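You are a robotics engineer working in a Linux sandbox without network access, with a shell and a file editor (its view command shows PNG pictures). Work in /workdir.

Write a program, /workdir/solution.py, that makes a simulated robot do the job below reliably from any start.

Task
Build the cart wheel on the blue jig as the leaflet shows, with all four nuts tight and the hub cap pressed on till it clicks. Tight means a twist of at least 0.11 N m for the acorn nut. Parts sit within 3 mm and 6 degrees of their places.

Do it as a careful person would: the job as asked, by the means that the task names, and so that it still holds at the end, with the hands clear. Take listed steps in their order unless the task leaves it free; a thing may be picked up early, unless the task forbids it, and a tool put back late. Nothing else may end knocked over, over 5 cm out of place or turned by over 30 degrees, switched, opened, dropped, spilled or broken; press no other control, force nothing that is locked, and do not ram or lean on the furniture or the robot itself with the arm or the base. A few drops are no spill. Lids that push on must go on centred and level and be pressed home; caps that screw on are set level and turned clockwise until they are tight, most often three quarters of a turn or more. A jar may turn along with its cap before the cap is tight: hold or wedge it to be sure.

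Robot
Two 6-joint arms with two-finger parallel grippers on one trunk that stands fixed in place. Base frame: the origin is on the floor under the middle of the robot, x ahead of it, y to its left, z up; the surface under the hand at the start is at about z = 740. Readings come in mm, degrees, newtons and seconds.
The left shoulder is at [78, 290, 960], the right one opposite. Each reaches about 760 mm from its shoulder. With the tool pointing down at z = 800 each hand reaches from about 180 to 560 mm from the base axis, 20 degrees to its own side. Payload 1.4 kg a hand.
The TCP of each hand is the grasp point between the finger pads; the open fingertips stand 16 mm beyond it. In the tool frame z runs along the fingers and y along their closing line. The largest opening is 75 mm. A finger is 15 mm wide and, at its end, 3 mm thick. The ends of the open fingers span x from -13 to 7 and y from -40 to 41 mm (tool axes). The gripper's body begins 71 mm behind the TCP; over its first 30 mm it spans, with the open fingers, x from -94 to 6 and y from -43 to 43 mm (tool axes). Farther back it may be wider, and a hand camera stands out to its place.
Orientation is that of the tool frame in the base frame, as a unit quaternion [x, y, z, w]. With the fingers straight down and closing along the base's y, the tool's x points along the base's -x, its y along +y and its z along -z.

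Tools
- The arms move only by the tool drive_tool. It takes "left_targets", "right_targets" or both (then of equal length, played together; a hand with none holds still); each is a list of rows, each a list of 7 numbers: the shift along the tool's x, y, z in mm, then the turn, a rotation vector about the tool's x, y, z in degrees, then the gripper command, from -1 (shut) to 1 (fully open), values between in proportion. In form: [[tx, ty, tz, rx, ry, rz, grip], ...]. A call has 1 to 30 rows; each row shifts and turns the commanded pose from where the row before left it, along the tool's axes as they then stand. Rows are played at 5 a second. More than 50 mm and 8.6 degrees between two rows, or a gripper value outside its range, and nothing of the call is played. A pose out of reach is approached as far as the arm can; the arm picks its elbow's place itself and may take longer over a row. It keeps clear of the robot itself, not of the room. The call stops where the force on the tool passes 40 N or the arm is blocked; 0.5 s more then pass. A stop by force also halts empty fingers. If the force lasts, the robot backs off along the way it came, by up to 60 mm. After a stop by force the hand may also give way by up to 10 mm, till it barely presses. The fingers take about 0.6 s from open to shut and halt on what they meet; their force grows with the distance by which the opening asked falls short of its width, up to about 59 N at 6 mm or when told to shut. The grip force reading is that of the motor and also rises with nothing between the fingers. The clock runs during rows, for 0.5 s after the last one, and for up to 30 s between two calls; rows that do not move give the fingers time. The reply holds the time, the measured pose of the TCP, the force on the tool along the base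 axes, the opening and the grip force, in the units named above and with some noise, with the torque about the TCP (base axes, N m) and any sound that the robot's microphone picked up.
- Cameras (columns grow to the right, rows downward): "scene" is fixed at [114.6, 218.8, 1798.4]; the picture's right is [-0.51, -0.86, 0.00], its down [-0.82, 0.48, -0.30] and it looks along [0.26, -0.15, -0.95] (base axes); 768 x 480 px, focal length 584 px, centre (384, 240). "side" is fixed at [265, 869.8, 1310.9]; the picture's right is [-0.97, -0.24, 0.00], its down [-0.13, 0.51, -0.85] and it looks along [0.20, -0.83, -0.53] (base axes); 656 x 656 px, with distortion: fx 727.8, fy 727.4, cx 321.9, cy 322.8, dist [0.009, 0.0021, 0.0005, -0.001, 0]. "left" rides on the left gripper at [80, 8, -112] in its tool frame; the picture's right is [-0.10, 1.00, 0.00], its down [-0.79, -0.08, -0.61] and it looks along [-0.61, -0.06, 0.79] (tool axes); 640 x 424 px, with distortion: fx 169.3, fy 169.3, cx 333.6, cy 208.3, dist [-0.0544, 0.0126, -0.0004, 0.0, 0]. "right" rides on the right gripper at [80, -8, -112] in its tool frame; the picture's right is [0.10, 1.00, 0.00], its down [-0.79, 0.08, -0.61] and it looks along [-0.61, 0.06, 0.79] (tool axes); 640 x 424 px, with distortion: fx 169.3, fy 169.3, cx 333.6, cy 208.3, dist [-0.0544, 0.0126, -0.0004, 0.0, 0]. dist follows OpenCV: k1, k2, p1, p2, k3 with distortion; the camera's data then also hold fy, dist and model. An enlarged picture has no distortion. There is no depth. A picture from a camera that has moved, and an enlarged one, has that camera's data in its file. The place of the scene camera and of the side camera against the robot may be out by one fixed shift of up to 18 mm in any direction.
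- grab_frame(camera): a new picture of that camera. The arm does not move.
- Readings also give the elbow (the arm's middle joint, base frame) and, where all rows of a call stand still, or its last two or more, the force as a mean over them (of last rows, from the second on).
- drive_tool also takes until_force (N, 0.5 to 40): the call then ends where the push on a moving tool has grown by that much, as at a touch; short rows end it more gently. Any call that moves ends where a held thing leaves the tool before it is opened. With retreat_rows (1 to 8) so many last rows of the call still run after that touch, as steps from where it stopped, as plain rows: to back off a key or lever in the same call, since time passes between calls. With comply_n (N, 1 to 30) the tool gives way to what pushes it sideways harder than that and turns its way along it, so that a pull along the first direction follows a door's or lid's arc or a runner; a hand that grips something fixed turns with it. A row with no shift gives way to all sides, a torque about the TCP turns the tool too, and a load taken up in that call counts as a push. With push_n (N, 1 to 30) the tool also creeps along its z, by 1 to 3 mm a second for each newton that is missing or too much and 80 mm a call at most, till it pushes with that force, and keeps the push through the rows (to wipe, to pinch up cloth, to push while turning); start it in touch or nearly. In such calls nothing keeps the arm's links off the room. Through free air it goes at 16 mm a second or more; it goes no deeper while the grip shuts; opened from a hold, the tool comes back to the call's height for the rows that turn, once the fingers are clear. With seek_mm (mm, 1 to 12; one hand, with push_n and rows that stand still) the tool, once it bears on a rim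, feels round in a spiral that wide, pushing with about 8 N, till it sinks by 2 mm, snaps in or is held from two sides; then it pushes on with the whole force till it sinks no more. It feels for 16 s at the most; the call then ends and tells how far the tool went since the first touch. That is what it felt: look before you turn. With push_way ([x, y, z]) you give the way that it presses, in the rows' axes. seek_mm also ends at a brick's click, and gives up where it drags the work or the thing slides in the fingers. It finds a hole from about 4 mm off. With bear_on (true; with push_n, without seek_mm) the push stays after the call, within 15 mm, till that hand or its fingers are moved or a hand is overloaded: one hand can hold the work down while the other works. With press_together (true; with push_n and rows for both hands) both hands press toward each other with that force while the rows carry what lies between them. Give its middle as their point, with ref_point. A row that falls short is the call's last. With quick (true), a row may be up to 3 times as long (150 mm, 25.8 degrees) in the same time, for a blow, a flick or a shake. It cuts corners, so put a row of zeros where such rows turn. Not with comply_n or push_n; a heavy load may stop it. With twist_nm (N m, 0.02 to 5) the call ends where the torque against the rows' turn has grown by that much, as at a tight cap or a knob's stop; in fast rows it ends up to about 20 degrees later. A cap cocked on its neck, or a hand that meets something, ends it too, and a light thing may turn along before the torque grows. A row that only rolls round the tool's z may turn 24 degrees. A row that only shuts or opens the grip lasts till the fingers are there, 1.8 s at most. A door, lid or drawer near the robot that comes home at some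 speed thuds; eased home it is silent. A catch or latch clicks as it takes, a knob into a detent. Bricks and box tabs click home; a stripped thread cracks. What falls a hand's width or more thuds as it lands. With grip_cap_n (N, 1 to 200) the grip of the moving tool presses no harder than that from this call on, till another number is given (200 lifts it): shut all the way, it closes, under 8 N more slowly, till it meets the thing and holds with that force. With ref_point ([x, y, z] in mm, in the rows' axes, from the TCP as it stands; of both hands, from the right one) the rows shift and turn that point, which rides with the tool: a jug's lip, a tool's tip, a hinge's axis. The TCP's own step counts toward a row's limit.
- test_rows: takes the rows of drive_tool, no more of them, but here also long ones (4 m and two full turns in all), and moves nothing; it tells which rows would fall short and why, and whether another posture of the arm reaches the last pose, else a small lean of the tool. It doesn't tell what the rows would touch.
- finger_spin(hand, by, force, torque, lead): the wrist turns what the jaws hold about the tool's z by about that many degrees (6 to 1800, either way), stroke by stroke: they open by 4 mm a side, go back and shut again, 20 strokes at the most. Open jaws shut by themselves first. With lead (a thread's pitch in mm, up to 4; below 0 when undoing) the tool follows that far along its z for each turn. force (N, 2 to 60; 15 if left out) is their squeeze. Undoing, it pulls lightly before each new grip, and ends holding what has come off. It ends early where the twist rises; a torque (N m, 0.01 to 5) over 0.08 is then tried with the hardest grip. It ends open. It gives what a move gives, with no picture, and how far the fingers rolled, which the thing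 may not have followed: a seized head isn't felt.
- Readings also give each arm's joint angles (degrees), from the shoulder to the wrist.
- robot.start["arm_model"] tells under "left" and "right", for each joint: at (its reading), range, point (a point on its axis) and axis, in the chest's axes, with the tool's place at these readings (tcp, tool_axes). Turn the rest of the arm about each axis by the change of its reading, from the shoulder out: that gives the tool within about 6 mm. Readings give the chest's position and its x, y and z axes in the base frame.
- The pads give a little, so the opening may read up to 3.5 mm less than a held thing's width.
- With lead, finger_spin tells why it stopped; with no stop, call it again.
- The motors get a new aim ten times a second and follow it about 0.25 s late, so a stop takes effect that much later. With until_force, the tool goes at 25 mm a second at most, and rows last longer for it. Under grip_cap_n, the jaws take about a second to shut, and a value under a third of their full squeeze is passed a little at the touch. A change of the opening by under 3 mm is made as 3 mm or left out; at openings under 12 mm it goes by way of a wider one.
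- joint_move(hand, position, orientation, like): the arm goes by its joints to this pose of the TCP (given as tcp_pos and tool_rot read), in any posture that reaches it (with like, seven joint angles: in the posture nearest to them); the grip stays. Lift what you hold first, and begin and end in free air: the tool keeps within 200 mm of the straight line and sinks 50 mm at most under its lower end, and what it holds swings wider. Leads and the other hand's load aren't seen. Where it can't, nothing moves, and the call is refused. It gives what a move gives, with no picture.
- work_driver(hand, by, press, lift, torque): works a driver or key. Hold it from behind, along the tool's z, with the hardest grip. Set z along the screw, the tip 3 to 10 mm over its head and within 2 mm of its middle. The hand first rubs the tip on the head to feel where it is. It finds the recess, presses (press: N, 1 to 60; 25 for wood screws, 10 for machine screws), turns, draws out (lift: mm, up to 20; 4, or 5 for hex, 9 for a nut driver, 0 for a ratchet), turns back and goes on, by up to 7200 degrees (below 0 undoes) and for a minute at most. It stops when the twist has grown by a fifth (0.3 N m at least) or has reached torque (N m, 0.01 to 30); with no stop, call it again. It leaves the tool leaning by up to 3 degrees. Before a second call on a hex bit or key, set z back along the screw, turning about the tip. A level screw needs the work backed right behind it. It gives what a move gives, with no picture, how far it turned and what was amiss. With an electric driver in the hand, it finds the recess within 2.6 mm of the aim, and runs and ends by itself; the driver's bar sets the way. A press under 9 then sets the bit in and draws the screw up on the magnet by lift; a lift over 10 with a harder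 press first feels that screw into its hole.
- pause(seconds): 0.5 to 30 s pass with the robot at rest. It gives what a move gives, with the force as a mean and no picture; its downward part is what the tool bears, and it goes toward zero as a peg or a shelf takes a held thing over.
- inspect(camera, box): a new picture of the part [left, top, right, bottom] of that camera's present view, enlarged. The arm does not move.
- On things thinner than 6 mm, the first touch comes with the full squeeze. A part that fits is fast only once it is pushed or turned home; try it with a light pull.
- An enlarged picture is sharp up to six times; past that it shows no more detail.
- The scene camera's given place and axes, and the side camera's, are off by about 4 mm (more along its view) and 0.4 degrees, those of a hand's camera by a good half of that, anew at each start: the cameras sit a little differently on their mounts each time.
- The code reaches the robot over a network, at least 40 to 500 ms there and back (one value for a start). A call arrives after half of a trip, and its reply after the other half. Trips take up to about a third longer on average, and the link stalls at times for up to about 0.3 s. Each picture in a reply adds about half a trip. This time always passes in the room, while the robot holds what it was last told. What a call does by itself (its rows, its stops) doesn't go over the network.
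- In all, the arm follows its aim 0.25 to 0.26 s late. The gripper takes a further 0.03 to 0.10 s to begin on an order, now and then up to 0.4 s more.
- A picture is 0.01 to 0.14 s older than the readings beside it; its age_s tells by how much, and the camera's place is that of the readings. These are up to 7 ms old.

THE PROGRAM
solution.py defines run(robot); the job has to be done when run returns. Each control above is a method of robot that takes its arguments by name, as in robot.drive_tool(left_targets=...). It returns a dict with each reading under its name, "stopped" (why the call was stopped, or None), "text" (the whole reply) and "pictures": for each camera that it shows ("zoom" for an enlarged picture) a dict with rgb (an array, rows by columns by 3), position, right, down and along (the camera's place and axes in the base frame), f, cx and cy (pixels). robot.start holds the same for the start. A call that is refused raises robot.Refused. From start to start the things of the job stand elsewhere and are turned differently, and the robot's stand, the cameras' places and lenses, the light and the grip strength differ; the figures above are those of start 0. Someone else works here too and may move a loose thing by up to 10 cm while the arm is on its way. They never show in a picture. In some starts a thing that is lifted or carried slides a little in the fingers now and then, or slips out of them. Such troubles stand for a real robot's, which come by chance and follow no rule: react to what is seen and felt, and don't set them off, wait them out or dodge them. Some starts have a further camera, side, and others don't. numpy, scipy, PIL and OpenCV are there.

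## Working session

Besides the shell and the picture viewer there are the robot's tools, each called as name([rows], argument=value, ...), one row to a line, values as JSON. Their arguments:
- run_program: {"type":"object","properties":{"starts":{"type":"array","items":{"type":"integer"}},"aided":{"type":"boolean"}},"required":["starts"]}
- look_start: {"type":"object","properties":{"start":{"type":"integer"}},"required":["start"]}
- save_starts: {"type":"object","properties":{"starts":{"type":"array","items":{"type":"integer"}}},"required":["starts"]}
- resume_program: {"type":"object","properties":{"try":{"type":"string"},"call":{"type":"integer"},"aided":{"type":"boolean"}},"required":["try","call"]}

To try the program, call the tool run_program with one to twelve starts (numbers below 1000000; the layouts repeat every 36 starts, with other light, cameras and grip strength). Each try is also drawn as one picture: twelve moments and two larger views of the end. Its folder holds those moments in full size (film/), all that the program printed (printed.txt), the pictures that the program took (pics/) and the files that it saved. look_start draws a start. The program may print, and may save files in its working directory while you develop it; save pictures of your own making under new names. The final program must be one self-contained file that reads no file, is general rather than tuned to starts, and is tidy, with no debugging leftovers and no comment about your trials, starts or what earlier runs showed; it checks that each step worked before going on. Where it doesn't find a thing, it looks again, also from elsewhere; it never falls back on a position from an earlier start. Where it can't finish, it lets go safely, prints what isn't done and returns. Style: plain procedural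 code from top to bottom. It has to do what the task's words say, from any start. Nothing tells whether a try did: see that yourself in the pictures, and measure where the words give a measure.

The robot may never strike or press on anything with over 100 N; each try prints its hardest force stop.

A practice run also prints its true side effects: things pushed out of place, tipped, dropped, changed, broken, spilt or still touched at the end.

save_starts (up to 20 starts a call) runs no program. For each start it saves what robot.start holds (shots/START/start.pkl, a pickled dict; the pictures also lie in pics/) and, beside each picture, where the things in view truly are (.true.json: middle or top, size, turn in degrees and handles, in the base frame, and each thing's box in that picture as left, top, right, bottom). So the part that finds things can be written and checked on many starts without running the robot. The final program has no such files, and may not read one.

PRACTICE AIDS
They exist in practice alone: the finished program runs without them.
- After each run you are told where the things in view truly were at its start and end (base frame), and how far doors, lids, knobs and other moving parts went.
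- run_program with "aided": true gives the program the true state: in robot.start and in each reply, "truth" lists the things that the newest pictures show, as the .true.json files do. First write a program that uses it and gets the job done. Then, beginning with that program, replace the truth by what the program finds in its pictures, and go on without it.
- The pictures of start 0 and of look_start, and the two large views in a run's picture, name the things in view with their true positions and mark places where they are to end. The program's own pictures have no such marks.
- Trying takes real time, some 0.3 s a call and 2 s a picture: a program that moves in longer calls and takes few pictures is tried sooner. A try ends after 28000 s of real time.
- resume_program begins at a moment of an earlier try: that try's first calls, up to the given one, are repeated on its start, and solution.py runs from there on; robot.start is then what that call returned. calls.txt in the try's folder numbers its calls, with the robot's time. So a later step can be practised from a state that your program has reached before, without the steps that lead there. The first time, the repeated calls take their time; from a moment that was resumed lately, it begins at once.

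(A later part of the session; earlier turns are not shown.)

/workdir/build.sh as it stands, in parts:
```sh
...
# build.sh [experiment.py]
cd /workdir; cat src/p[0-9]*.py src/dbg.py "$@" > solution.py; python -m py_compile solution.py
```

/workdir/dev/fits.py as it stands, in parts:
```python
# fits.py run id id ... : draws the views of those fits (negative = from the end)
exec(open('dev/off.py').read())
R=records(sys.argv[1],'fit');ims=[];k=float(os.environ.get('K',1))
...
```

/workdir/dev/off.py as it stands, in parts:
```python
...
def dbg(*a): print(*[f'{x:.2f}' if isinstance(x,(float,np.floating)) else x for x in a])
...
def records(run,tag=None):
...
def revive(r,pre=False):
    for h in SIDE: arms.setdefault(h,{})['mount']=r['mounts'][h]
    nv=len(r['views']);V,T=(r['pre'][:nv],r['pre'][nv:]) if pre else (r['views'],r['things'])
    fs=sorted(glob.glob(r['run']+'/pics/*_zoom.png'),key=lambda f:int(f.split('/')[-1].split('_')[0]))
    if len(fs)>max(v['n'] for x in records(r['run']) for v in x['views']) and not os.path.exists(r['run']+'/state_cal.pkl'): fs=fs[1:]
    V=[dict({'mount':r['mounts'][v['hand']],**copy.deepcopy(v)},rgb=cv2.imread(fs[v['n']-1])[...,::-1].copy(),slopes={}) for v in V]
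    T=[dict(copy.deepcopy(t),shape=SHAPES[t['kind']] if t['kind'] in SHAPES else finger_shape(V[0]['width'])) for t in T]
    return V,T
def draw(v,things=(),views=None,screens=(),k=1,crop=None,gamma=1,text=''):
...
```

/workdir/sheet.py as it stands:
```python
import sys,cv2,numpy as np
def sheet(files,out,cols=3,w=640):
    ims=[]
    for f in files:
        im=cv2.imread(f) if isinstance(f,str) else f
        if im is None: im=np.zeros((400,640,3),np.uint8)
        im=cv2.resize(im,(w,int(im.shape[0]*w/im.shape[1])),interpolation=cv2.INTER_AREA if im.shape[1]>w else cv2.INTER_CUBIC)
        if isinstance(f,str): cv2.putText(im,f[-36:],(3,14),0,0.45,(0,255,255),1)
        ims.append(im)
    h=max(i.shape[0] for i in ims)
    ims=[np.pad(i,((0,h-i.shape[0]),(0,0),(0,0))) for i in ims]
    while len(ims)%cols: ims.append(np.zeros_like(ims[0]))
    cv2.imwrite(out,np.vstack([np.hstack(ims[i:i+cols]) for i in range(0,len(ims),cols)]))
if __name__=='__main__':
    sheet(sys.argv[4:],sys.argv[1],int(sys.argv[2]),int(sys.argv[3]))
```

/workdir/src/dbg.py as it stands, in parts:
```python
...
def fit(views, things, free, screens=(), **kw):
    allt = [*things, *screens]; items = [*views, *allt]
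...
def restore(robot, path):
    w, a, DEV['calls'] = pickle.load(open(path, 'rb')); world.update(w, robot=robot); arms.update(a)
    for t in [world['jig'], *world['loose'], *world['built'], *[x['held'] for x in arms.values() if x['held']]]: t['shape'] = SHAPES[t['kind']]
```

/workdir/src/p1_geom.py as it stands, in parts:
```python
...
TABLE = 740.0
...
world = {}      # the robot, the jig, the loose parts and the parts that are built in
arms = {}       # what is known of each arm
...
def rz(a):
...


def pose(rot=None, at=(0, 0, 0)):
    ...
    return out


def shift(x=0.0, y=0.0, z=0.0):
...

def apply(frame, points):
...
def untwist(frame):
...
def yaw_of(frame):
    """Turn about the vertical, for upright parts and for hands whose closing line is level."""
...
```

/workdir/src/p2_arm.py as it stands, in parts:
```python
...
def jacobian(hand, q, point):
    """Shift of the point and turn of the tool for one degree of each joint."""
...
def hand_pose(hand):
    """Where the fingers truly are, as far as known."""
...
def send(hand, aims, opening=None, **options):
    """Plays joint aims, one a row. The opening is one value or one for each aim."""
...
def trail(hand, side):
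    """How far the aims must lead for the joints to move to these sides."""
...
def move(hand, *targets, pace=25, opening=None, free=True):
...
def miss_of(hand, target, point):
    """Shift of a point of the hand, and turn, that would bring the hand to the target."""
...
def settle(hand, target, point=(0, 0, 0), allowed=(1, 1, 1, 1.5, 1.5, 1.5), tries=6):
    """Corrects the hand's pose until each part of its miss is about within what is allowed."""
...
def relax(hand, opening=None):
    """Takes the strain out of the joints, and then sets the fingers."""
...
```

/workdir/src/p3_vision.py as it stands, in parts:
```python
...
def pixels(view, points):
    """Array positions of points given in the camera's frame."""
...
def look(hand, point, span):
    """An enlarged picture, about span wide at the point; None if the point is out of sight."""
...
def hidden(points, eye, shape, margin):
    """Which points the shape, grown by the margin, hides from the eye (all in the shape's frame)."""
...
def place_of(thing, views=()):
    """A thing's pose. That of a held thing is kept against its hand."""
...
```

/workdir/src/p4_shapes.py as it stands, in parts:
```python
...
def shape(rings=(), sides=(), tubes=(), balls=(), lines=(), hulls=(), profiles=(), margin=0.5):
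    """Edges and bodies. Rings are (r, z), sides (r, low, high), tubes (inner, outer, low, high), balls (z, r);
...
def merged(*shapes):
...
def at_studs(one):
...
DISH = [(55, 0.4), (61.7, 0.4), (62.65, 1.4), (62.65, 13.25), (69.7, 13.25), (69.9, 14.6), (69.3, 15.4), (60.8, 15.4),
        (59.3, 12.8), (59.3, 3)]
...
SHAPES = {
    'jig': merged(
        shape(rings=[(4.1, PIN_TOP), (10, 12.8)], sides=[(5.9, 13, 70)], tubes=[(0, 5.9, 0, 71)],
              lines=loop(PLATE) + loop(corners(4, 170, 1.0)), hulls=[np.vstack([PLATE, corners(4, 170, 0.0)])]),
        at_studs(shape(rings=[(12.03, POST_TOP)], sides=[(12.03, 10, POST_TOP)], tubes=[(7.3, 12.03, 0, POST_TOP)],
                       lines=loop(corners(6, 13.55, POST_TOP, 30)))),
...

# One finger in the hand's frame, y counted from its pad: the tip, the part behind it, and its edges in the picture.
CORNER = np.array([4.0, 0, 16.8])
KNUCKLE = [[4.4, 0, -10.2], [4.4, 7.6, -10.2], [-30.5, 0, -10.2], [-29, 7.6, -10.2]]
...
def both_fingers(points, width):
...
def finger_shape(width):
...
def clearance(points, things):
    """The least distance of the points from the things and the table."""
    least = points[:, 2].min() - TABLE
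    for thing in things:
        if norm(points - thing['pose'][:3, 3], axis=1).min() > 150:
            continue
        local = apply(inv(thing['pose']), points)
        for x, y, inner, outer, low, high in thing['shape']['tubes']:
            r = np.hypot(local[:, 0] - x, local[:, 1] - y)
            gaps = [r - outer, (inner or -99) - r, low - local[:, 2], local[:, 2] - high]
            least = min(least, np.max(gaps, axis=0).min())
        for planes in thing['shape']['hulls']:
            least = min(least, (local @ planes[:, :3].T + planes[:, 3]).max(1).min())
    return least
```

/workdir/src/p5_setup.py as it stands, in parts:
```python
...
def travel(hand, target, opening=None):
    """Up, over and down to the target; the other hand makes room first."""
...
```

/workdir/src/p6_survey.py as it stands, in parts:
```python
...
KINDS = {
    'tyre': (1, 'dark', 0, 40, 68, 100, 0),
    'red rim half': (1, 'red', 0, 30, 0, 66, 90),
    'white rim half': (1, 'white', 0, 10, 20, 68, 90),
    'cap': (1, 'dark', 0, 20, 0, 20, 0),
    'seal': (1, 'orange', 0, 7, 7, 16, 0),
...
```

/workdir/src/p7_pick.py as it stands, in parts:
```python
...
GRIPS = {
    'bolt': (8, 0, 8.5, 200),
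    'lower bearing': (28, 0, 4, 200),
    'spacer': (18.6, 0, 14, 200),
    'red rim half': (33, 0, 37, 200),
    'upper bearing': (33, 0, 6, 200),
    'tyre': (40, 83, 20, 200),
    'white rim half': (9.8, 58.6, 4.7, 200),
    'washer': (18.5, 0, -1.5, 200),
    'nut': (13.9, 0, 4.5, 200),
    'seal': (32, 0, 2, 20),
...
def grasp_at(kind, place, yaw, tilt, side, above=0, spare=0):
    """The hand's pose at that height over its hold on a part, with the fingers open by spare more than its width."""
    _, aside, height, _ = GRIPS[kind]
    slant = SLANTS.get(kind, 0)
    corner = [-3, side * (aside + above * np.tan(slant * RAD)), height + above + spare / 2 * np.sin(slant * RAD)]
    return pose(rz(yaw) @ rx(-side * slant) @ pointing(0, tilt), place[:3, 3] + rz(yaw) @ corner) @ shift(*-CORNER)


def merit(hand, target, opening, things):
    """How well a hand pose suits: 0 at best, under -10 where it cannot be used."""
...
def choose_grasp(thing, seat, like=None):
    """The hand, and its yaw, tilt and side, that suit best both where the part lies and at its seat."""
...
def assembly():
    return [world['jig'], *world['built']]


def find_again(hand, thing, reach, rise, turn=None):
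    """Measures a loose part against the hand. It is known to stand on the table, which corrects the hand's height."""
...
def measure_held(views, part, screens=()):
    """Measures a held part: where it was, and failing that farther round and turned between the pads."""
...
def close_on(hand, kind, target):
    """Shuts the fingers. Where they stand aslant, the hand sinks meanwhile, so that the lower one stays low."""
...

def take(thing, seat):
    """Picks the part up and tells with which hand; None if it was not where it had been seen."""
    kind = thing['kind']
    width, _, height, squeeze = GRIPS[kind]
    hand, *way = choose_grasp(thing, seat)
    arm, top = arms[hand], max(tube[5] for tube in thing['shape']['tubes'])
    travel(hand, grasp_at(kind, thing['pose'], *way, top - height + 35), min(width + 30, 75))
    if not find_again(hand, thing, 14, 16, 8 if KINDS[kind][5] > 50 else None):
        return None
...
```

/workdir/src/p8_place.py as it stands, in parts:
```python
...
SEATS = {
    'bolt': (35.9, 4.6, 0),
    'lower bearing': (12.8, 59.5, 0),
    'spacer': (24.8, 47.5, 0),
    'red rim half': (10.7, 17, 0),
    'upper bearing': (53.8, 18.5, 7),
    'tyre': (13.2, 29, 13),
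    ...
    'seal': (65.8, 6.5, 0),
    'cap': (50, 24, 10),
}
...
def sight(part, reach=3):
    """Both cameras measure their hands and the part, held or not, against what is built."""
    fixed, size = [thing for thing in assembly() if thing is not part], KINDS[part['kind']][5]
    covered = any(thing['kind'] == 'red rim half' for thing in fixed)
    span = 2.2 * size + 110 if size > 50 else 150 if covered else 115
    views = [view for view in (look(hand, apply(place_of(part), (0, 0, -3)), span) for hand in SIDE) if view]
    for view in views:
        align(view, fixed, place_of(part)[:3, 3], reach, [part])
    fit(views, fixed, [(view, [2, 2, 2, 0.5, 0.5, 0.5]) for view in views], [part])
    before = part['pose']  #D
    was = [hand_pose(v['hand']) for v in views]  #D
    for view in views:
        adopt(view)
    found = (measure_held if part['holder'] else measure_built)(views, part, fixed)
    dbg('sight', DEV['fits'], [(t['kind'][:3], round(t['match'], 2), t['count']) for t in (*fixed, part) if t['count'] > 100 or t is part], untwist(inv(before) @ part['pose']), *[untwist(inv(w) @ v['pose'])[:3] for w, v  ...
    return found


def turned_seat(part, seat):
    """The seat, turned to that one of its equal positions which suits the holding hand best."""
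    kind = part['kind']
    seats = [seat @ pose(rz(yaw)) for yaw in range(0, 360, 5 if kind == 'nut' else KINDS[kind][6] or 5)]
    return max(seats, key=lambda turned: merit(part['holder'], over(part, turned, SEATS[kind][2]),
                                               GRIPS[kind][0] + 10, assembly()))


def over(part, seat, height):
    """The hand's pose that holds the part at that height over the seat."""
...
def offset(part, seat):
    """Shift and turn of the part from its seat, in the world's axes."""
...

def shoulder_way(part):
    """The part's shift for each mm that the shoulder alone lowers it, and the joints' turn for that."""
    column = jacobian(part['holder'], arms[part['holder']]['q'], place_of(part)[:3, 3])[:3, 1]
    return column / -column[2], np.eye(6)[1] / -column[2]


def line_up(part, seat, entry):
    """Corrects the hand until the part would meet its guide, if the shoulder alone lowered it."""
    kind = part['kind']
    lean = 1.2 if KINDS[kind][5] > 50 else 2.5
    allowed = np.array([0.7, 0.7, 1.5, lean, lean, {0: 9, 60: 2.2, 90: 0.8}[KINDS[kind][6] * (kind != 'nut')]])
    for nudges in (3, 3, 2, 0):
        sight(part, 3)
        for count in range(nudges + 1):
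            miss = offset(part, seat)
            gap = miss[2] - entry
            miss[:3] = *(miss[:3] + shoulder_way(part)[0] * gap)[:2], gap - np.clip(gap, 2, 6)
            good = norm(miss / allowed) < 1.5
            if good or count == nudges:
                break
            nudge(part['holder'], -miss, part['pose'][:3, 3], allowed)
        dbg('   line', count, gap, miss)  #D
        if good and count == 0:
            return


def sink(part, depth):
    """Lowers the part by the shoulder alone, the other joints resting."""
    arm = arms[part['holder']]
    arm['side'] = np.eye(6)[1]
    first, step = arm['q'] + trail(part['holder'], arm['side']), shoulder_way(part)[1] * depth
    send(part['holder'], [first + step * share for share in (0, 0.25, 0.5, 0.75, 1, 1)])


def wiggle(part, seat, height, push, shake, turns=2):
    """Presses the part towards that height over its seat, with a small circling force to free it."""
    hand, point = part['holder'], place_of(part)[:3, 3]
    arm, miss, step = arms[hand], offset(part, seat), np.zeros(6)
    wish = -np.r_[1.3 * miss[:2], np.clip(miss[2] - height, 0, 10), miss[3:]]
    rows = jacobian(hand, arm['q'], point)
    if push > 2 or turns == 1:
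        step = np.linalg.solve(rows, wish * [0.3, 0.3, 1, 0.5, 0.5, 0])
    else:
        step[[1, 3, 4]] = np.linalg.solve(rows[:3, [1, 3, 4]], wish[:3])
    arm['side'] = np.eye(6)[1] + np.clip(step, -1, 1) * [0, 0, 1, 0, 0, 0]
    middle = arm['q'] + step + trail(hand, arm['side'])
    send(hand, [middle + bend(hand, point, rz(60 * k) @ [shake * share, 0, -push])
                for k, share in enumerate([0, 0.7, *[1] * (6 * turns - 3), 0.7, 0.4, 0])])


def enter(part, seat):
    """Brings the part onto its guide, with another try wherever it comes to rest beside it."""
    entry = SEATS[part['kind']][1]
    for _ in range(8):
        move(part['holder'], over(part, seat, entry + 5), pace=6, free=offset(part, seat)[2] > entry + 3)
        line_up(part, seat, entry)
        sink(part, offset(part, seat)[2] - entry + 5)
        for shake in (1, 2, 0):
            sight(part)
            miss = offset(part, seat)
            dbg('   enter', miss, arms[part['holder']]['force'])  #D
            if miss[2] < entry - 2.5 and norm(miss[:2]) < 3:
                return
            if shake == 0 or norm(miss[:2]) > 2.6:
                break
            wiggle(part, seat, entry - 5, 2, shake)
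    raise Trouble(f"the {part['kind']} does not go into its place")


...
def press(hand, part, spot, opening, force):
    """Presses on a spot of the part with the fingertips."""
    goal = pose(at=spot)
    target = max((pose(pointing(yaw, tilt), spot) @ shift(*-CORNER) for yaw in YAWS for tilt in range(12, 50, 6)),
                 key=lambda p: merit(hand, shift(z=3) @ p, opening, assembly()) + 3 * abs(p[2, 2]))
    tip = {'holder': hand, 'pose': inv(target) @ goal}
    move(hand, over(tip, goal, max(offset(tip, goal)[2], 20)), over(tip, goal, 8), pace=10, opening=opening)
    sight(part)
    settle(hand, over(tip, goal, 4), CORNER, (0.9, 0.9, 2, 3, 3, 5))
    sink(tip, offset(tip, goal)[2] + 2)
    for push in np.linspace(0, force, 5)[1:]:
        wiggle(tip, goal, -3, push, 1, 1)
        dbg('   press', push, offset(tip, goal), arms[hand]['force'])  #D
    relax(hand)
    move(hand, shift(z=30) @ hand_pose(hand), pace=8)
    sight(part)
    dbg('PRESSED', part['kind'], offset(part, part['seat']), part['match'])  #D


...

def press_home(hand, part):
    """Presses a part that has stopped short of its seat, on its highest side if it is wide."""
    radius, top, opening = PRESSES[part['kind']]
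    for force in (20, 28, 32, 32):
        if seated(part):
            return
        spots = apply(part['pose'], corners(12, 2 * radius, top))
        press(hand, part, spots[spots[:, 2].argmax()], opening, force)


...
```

View /workdir/v/a.png

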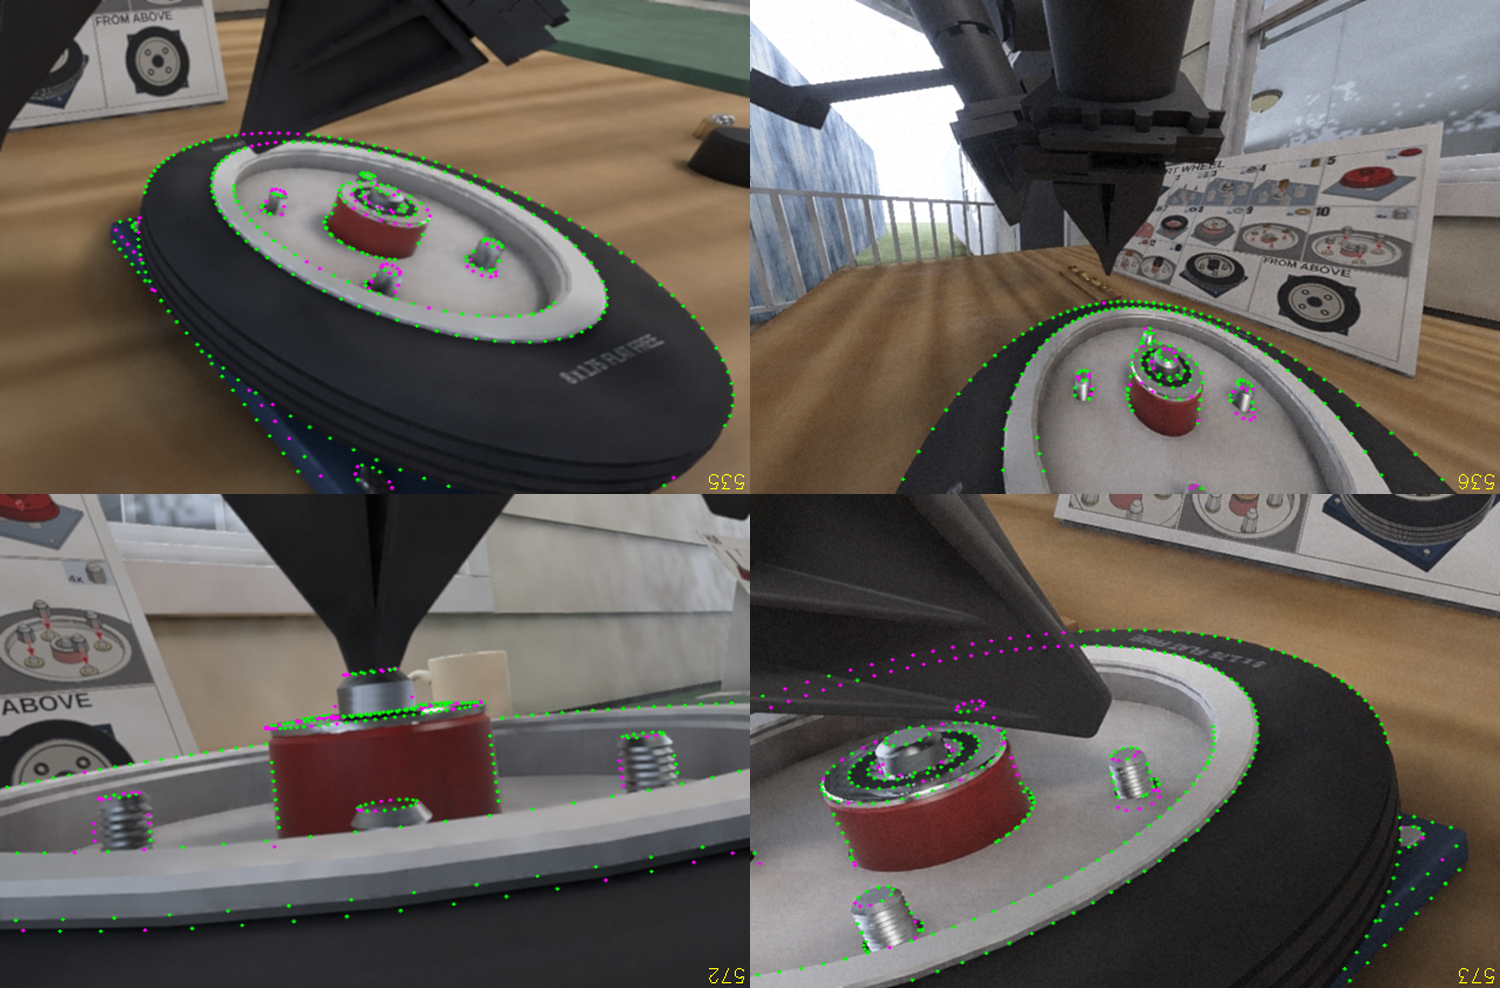

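```bash
cd /workdir && python - <<'E'
p='src/p2_arm.py'; s=open(p).read()
s+='''

def shoulder_way(hand, point):
    """The point's shift for each mm that the shoulder alone lowers it, and the joints' turn for that."""
    column = jacobian(hand, arms[hand]['q'], point)[:3, 1]
    return column / -column[2], np.eye(6)[1] / -column[2]


def sink(hand, point, depth):
    """Lowers the point by the shoulder alone, the other joints resting."""
    arm = arms[hand]
    arm['side'] = np.eye(6)[1]
    first, step = arm['q'] + trail(hand, arm['side']), shoulder_way(hand, point)[1] * depth
    send(hand, [first + step * share for share in (0, 0.25, 0.5, 0.75, 1, 1)])
'''
open(p,'w').write(s)

p='src/p8_place.py'; s=open(p).read()
s=s.replace(s[s.index("def shoulder_way"):s.index("def line_up")],'').replace(s[s.index("def sink"):s.index("def wiggle")],'')
s=s.replace("shoulder_way(part)[0]","shoulder_way(part['holder'], place_of(part)[:3, 3])[0]")
s=s.replace("sink(part, offset","sink(part['holder'], place_of(part)[:3, 3], offset").replace("sink(tip, offset","sink(hand, spot, offset")
s=s.replace(s[s.index("    'upper bearing': (53.8"):s.index("    'cap': (50")],'''    'upper bearing': (54, 18.3, 7),
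    'tyre': (14, 28.5, 13),
    'white rim half': (44.3, 21.7, 11),
    'washer': (47.3, 10.5, 1),
    'nut': (50, 8.1, 7),
    'seal': (66, 6.3, 0),
''')
s=s.replace("""    fit(views, fixed, [(view, [2, 2, 2, 0.5, 0.5, 0.5]) for view in views], [part])
""","""    playing = [(thing, [0.3, 0.3, 0, 0, 0, 0.3]) for thing in fixed if thing['kind'] == 'white rim half']
    fit(views, fixed, [(view, [2, 2, 2, 0.5, 0.5, 0.5]) for view in views] + playing, [part])
""")
s=s.replace("""    return max(seats, key=lambda turned: merit(part['holder'], over(part, turned, SEATS[kind][2]),
                                               GRIPS[kind][0] + 10, assembly()))
""","""    return max(seats, key=lambda turned: merit(hand, over(part, turned, SEATS[kind][2]), GRIPS[kind][0] + 10, assembly())
               - 3 * out_of_sight(hand, over(part, turned, SEATS[kind][1]), apply(seat, (0, 0, SEATS[kind][1]))))


def out_of_sight(hand, target, point):
    \"\"\"Whether the hub hides the point from the hand's camera.\"\"\"
    hub = shape(tubes=[(0, 20, 0, 68)])
    point, eye = apply(inv(world['jig']['pose']), [point, (target @ arms[hand]['mount'])[:3, 3]])
    return hidden(point[None], eye, hub, 0)[0]
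""").replace("""    kind = part['kind']
    seats = [""","""    kind, hand = part['kind'], part['holder']
    seats = [""")
s=s.replace('''def press_home(''','''def count_in(part):
    """A part that has been seen on its seat serves as a landmark from then on, unless it is covered."""
    kind, seat = part['kind'], part['seat']
    slack = offset(part, seat)[:2] * (kind in ('tyre', 'white rim half', 'washer'))
    part['pose'] = shift(*slack) @ seat @ pose(rz(yaw_of(part['pose']) - yaw_of(seat)))
    part['shape'] = BUILT_SHAPES.get(kind, part['shape'])


def press_home(''')
s=s.replace("""        press_home(hand, part)
""","""        press_home(hand, part)
    count_in(part)
""")
s=s.replace("{0: 9, 60: 2.2, 90: 0.8}","{0: 30, 60: 2.2, 90: 0.8}")
open(p,'w').write(s)

p='src/p4_shapes.py'; s=open(p).read()
s=s.replace("""
# One finger""","""BUILT_SHAPES = {
    'white rim half': merged(shape(rings=[(17.5, 3)], profiles=[DISH],
                                   tubes=[(17.7, 62, 0, 2.8), *(tube[2:] for tube in SHAPES['white rim half']['tubes'][1:])]),
                             at_studs(shape(rings=[(4.75, 3)]))),
}

# One finger""")
open(p,'w').write(s)

p='src/p7_pick.py'; s=open(p).read()
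s=s.replace("'washer': (18.5, 0, -1.5, 200),","'washer': (18.5, 0, 0, 200),").replace("'nut': (13.9, 0, 4.5, 200),","'nut': (13.9, 0, 7, 200),")
s=s.replace("corner = [-3, side","corner = [-3 if height else -0.6, side")
s=s.replace("    return [world['jig'], *world['built']]\n","""    \"\"\"The jig and the parts on it that can still be seen.\"\"\"
    covered = ('lower bearing', 'spacer') if any(thing['kind'] == 'upper bearing' for thing in world['built']) else ()
    return [world['jig'], *(thing for thing in world['built'] if thing['kind'] not in covered)]
""")
old=s[s.index("def take("):]
new='''def land_astride(hand, thing, way):
    """Sets the fingertips down on what a flat part lies on, on both sides of its middle."""
    for _ in range(4):
        target = grasp_at(thing['kind'], thing['pose'], *way)
        corner = apply(target, CORNER)
        start = shift(*-3 * shoulder_way(hand, corner)[0]) @ target
        if miss_of(hand, start, CORNER)[2] > 1.5:
            move(hand, start, pace=3, free=False)
        settle(hand, start, CORNER, (0.8, 0.8, 1.2, 2, 2, 3))
        sink(hand, corner, 3.5 - miss_of(hand, target, CORNER)[2])
        if not find_again(hand, thing, 3, 3):
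            return
        miss = miss_of(hand, grasp_at(thing['kind'], thing['pose'], *way), CORNER)[:3] @ rz(way[0])
        dbg('   landed', miss)  #D
        if abs(miss[0]) < 1.5 and abs(miss[1]) < 3 and miss[2] > -1.2:
            return


def holds(hand, kind):
    return -4.5 < arms[hand]['width'] - GRIPS[kind][0] < 3


def take(thing, seat):
    """Picks the part up and tells with which hand; None if it was not where it had been seen."""
    kind = thing['kind']
    width, _, height, squeeze = GRIPS[kind]
    hand, *way = choose_grasp(thing, seat)
    arm, top = arms[hand], max(tube[5] for tube in thing['shape']['tubes'])
    travel(hand, grasp_at(kind, thing['pose'], *way, top - height + 35), min(width + 30, 75))
    if not find_again(hand, thing, 14, 16, 8 if KINDS[kind][5] > 50 else None):
        return None
    _, *way = choose_grasp(thing, seat, (hand, *way))
    for above, reach, allowed in ((top - height + 8, 6, 2.5), (4, 3, 1.2)):
        target = grasp_at(kind, thing['pose'], *way, above, 16)
        move(hand, target, pace=10, opening=width + 16)
        settle(hand, target, CORNER, (allowed, allowed, 2, 2, 2, 2), 3)
        if not find_again(hand, thing, reach, reach, 5):
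            return None
    if height:
        settle(hand, grasp_at(kind, thing['pose'], *way, 0, 16), CORNER, (1.2, 1.2, 0.7, 1.5, 1.5, 1.5))
    else:
        land_astride(hand, thing, way)
    target = grasp_at(kind, thing['pose'], *way)
    dbg('at grasp', miss_of(hand, target, CORNER))  #D
    close_on(hand, kind, target)
    dbg('closed', arm['width'], miss_of(hand, target, CORNER), arm['force'])  #D
    if not holds(hand, kind):
        relax(hand, width + 16)
        move(hand, grasp_at(kind, thing['pose'], *way, top - height + 20), pace=8)
        return None
    world['loose'] = [other for other in world['loose'] if other is not thing]
    held = inv(target if GRIPS[kind][1] else hand_pose(hand)) @ thing['pose']
    held[1, 3] = (inv(target) @ thing['pose'])[1, 3]
    thing.update(holder=hand, pose=held)
    arm['held'] = thing
    move(hand, shift(z=25) @ hand_pose(hand), pace=8)
    view = look(hand, place_of(thing)[:3, 3], 2.4 * KINDS[kind][5] + 30)
    before = thing['pose']  #D
    measure_held([view], thing)
    dbg('in hand', arm['width'], thing['match'], thing['count'], untwist(inv(before) @ thing['pose']), arm['force'])  #D
    return hand
'''
s=s.replace(old,new).replace("'tyre': (40, 83, 20, 200)","'tyre': (41.5, 83, 20, 200)")
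s=s.replace("    least = points[:, 2].min() - TABLE","    least = points[:, 2].min() - TABLE")
open(p,'w').write(s)
p='src/dbg.py'; s=open(p).read()
s=s.replace("t['shape'] = SHAPES[t['kind']]\n","t['shape'] = SHAPES[t['kind']]\n    for t in world['built']:\n        if 'seat' in t and t['kind']!='nut': t['seat']=pose(t['seat'][:3,:3],(*t['seat'][:2,3],world['jig']['pose'][2,3]+SEATS[t['kind']][0])); count_in(t)\n")
open(p,'w').write(s)
p='dev/off.py'; s=open(p).read()
s=s.replace("shape=SHAPES[t['kind']] if t['kind'] in SHAPES","shape=(BUILT_SHAPES if t['kind'] in BUILT_SHAPES and 'seat' in t and abs(t['pose'][2,3]-t['seat'][2,3])<.3 else SHAPES)[t['kind']] if t['kind'] in SHAPES")
open(p,'w').write(s)
E
./st 14 026_start8/state_10
```

```text
call 536
```

resume_program(try="026_start8", call=536)

```text
start 8: the program ran to its end; ended at 983 s after 172 calls; force stops 0; side effects: none; picture: runs/027_start8/film.png
truly, at the start (base frame, mm): 
truly, at the end (base frame, mm): red rim half middle [510.0, 25.0, 778.0], turned -89.0 degrees; white rim half middle [511.0, 25.0, 793.0], turned -90.0 degrees; ribbed cart tire middle [510.0, 26.0, 776.0], turned -88.0 degrees; flanged bearing middle [510.0, 25.0, 801.0], turned -39.0 degrees; orange dust seal middle [355.0, -344.0, 744.0], turned -58.0 degrees; rim bolt middle [538.0, 53.0, 788.0], turned -31.0 degrees; yellow zinc washer middle [656.0, 344.0, 758.0], turned -98.0 degrees; rim bolt middle [482.0, 53.0, 788.0], turned -87.0 degrees; yellow zinc washer middle [650.0, 302.0, 758.0], turned -98.0 degrees; rim bolt middle [538.0, -4.0, 788.0], turned -90.0 degrees; yellow zinc washer middle [677.0, 245.0, 741.0], turned -87.0 degrees; rim bolt middle [482.0, -3.0, 788.0], turned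 -90.0 degrees; yellow zinc washer middle [668.0, 208.0, 741.0], turned -109.0 degrees; acorn nut middle [411.0, -379.0, 751.0], turned 7.0 degrees; acorn nut middle [567.0, -431.0, 751.0], turned 38.0 degrees; acorn nut middle [445.0, -372.0, 751.0], turned 30.0 degrees
```

```bash
cd /workdir && W=170 ./lg | grep -v "sight\|grasp w" | head -90
```

```text
[536|0s] STEP 10 ('washer', (28.28, -28.28))
[539|733s] find_again washer 0.91 99 [-0.77 -1.04 -0.58 0.05 -0.39 -0.]
[544|739s] find_again washer 0.81 110 [-0.32 0.02 -0.32 0.1 -0.54 0.]
[549|744s] find_again washer 0.73 110 [0.19 0.16 -0.12 0. -0.59 -0.]
[552|747s] find_again washer 0.71 111 [-0.64 0.05 0.11 0.14 -0.3 0.]
[552|747s] landed [0.62 0.06 0.75]
[552|747s] at grasp [0.62 -0.05 0.75 -0.33 -0.3 0.53]
[553|750s] closed 0.00 [0.88 -0.08 1.78 -0.35 -0.38 0.54] [-4.5 0.6 2.7]
[558|756s] identify [659.14 185.7 759.] [('spacer', 0.21, 64), ('washer', 0.28, 44)]
[561|759s] identify [656.66 176.93 759.] [('spacer', 0.14, 56), ('washer', 0.32, 39)]
[596|821s] find_again washer 0.56 90 [6.24 -2.21 -6.88 0.07 -0.23 0.]
[601|827s] find_again washer 0.87 113 [-6.99 1.16 4.98 0.18 -0.42 0.]
[606|832s] find_again washer 0.83 111 [-0.77 0.38 0.88 -0.01 -0.4 0.]
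[615|842s] find_again washer 0.87 110 [-0.44 0.05 -0.54 0.09 -0.22 0.]
[615|842s] landed [1.58 -0.09 0.42]
[624|852s] find_again washer 0.84 111 [0.16 0.22 0.12 0.01 -0.31 0.]
[624|852s] landed [0.14 0.25 -0.46]
[624|852s] at grasp [0.16 0.23 -0.46 0.21 -0.12 -0.17]
[625|855s] closed 0.00 [-1.52 0.46 -2.29 0.29 0.28 -0.19] [-1.9 0. 1.3]
[630|862s] identify [654.6 232.24 759.] [('spacer', 0.39, 65), ('washer', 0.87, 44)]
[631|862s] identify [658.6 186.24 759.] [('spacer', 0.18, 64), ('washer', 0.36, 44)]
[638|872s] identify [658.38 177.43 759.] [('spacer', 0.23, 56), ('washer', 0.24, 39)]
[671|938s] find_again washer 0.90 99 [-0.98 0.65 -0.47 0.14 -0.36 -0.]
[673|940s] find_again washer 0.82 108 [-0.05 -0.18 0.22 0.09 -0.7 0.]
[676|943s] find_again washer 0.75 110 [-0.38 -0.1 -0.51 0.05 -0.33 -0.]
[684|952s] find_again washer 0.72 113 [-1.94 -0.21 0.11 0.15 -0.65 -0.]
[684|952s] landed [-1.61 -0.42 0.47]
[693|962s] find_again washer 0.70 113 [-1.19 0.35 -0.42 0.18 -0.51 0.]
[693|962s] landed [-1.25 0.34 0.76]
[693|962s] at grasp [-1.21 0.45 0.76 0.45 -0.46 0.26]
[694|964s] closed 0.00 [-1.68 0.26 0.75 0.39 -0.36 0.28] [-0.8 0.2 1.1]
[699|971s] identify [669.99 226.79 759.] [('spacer', 0.18, 65), ('washer', 0.68, 43)]
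[700|971s] identify [661.99 192.79 759.] [('spacer', 0.25, 64), ('washer', 0.48, 44)]
[701|971s] identify [669.99 330.79 759.] [('spacer', 0.41, 53), ('washer', 0.88, 26)]
[703|976s] find_again washer 0.65 88 [10.26 3.3 -16.17 0.09 0.02 -0.]
[705|979s] find_again failed 0.17
[708|983s] identify [670.23 226.41 759.] [('spacer', 0.25, 60), ('washer', 0.72, 43)]
[708|983s] TROUBLE the washer could not be taken
```

```bash
cd /workdir && python - <<'E'
exec(open('dev/off.py').read())
F=records('027_start8','fit');W=[r for r in F if r['call'] in (552,624,693,703)]
ims=[]
for r in W:
    V,T=revive(r);v=V[0]
    fg={'kind':'fingers','holder':None,'pose':v['pose'],'shape':finger_shape(v['width'])}
    im=draw(v,T[:1],V,T[r['n']:],gamma=.7,k=1.2)
    for p in both_fingers(CORNER[None],v['width']):
        u=pixels(v,apply(inv(v['mount']),p))[0]*1.2;cv2.circle(im,(int(u[0]),int(u[1])),3,(0,0,255),-1)
    ims.append(im[::-1,::-1].copy());print(r['call'],v['width'],apply(inv(v['pose']),T[0]['pose'][:3,3]))
sheet(ims,'v/a.png',2,768)
E
```

```text
552 34.1 [ 2.59  0.08 17.05]
624 34.0 [ 3.59  0.24 17.57]
693 34.0 [ 3.98  0.33 15.8 ]
703 49.0 [34.46  5.9  65.02]
```

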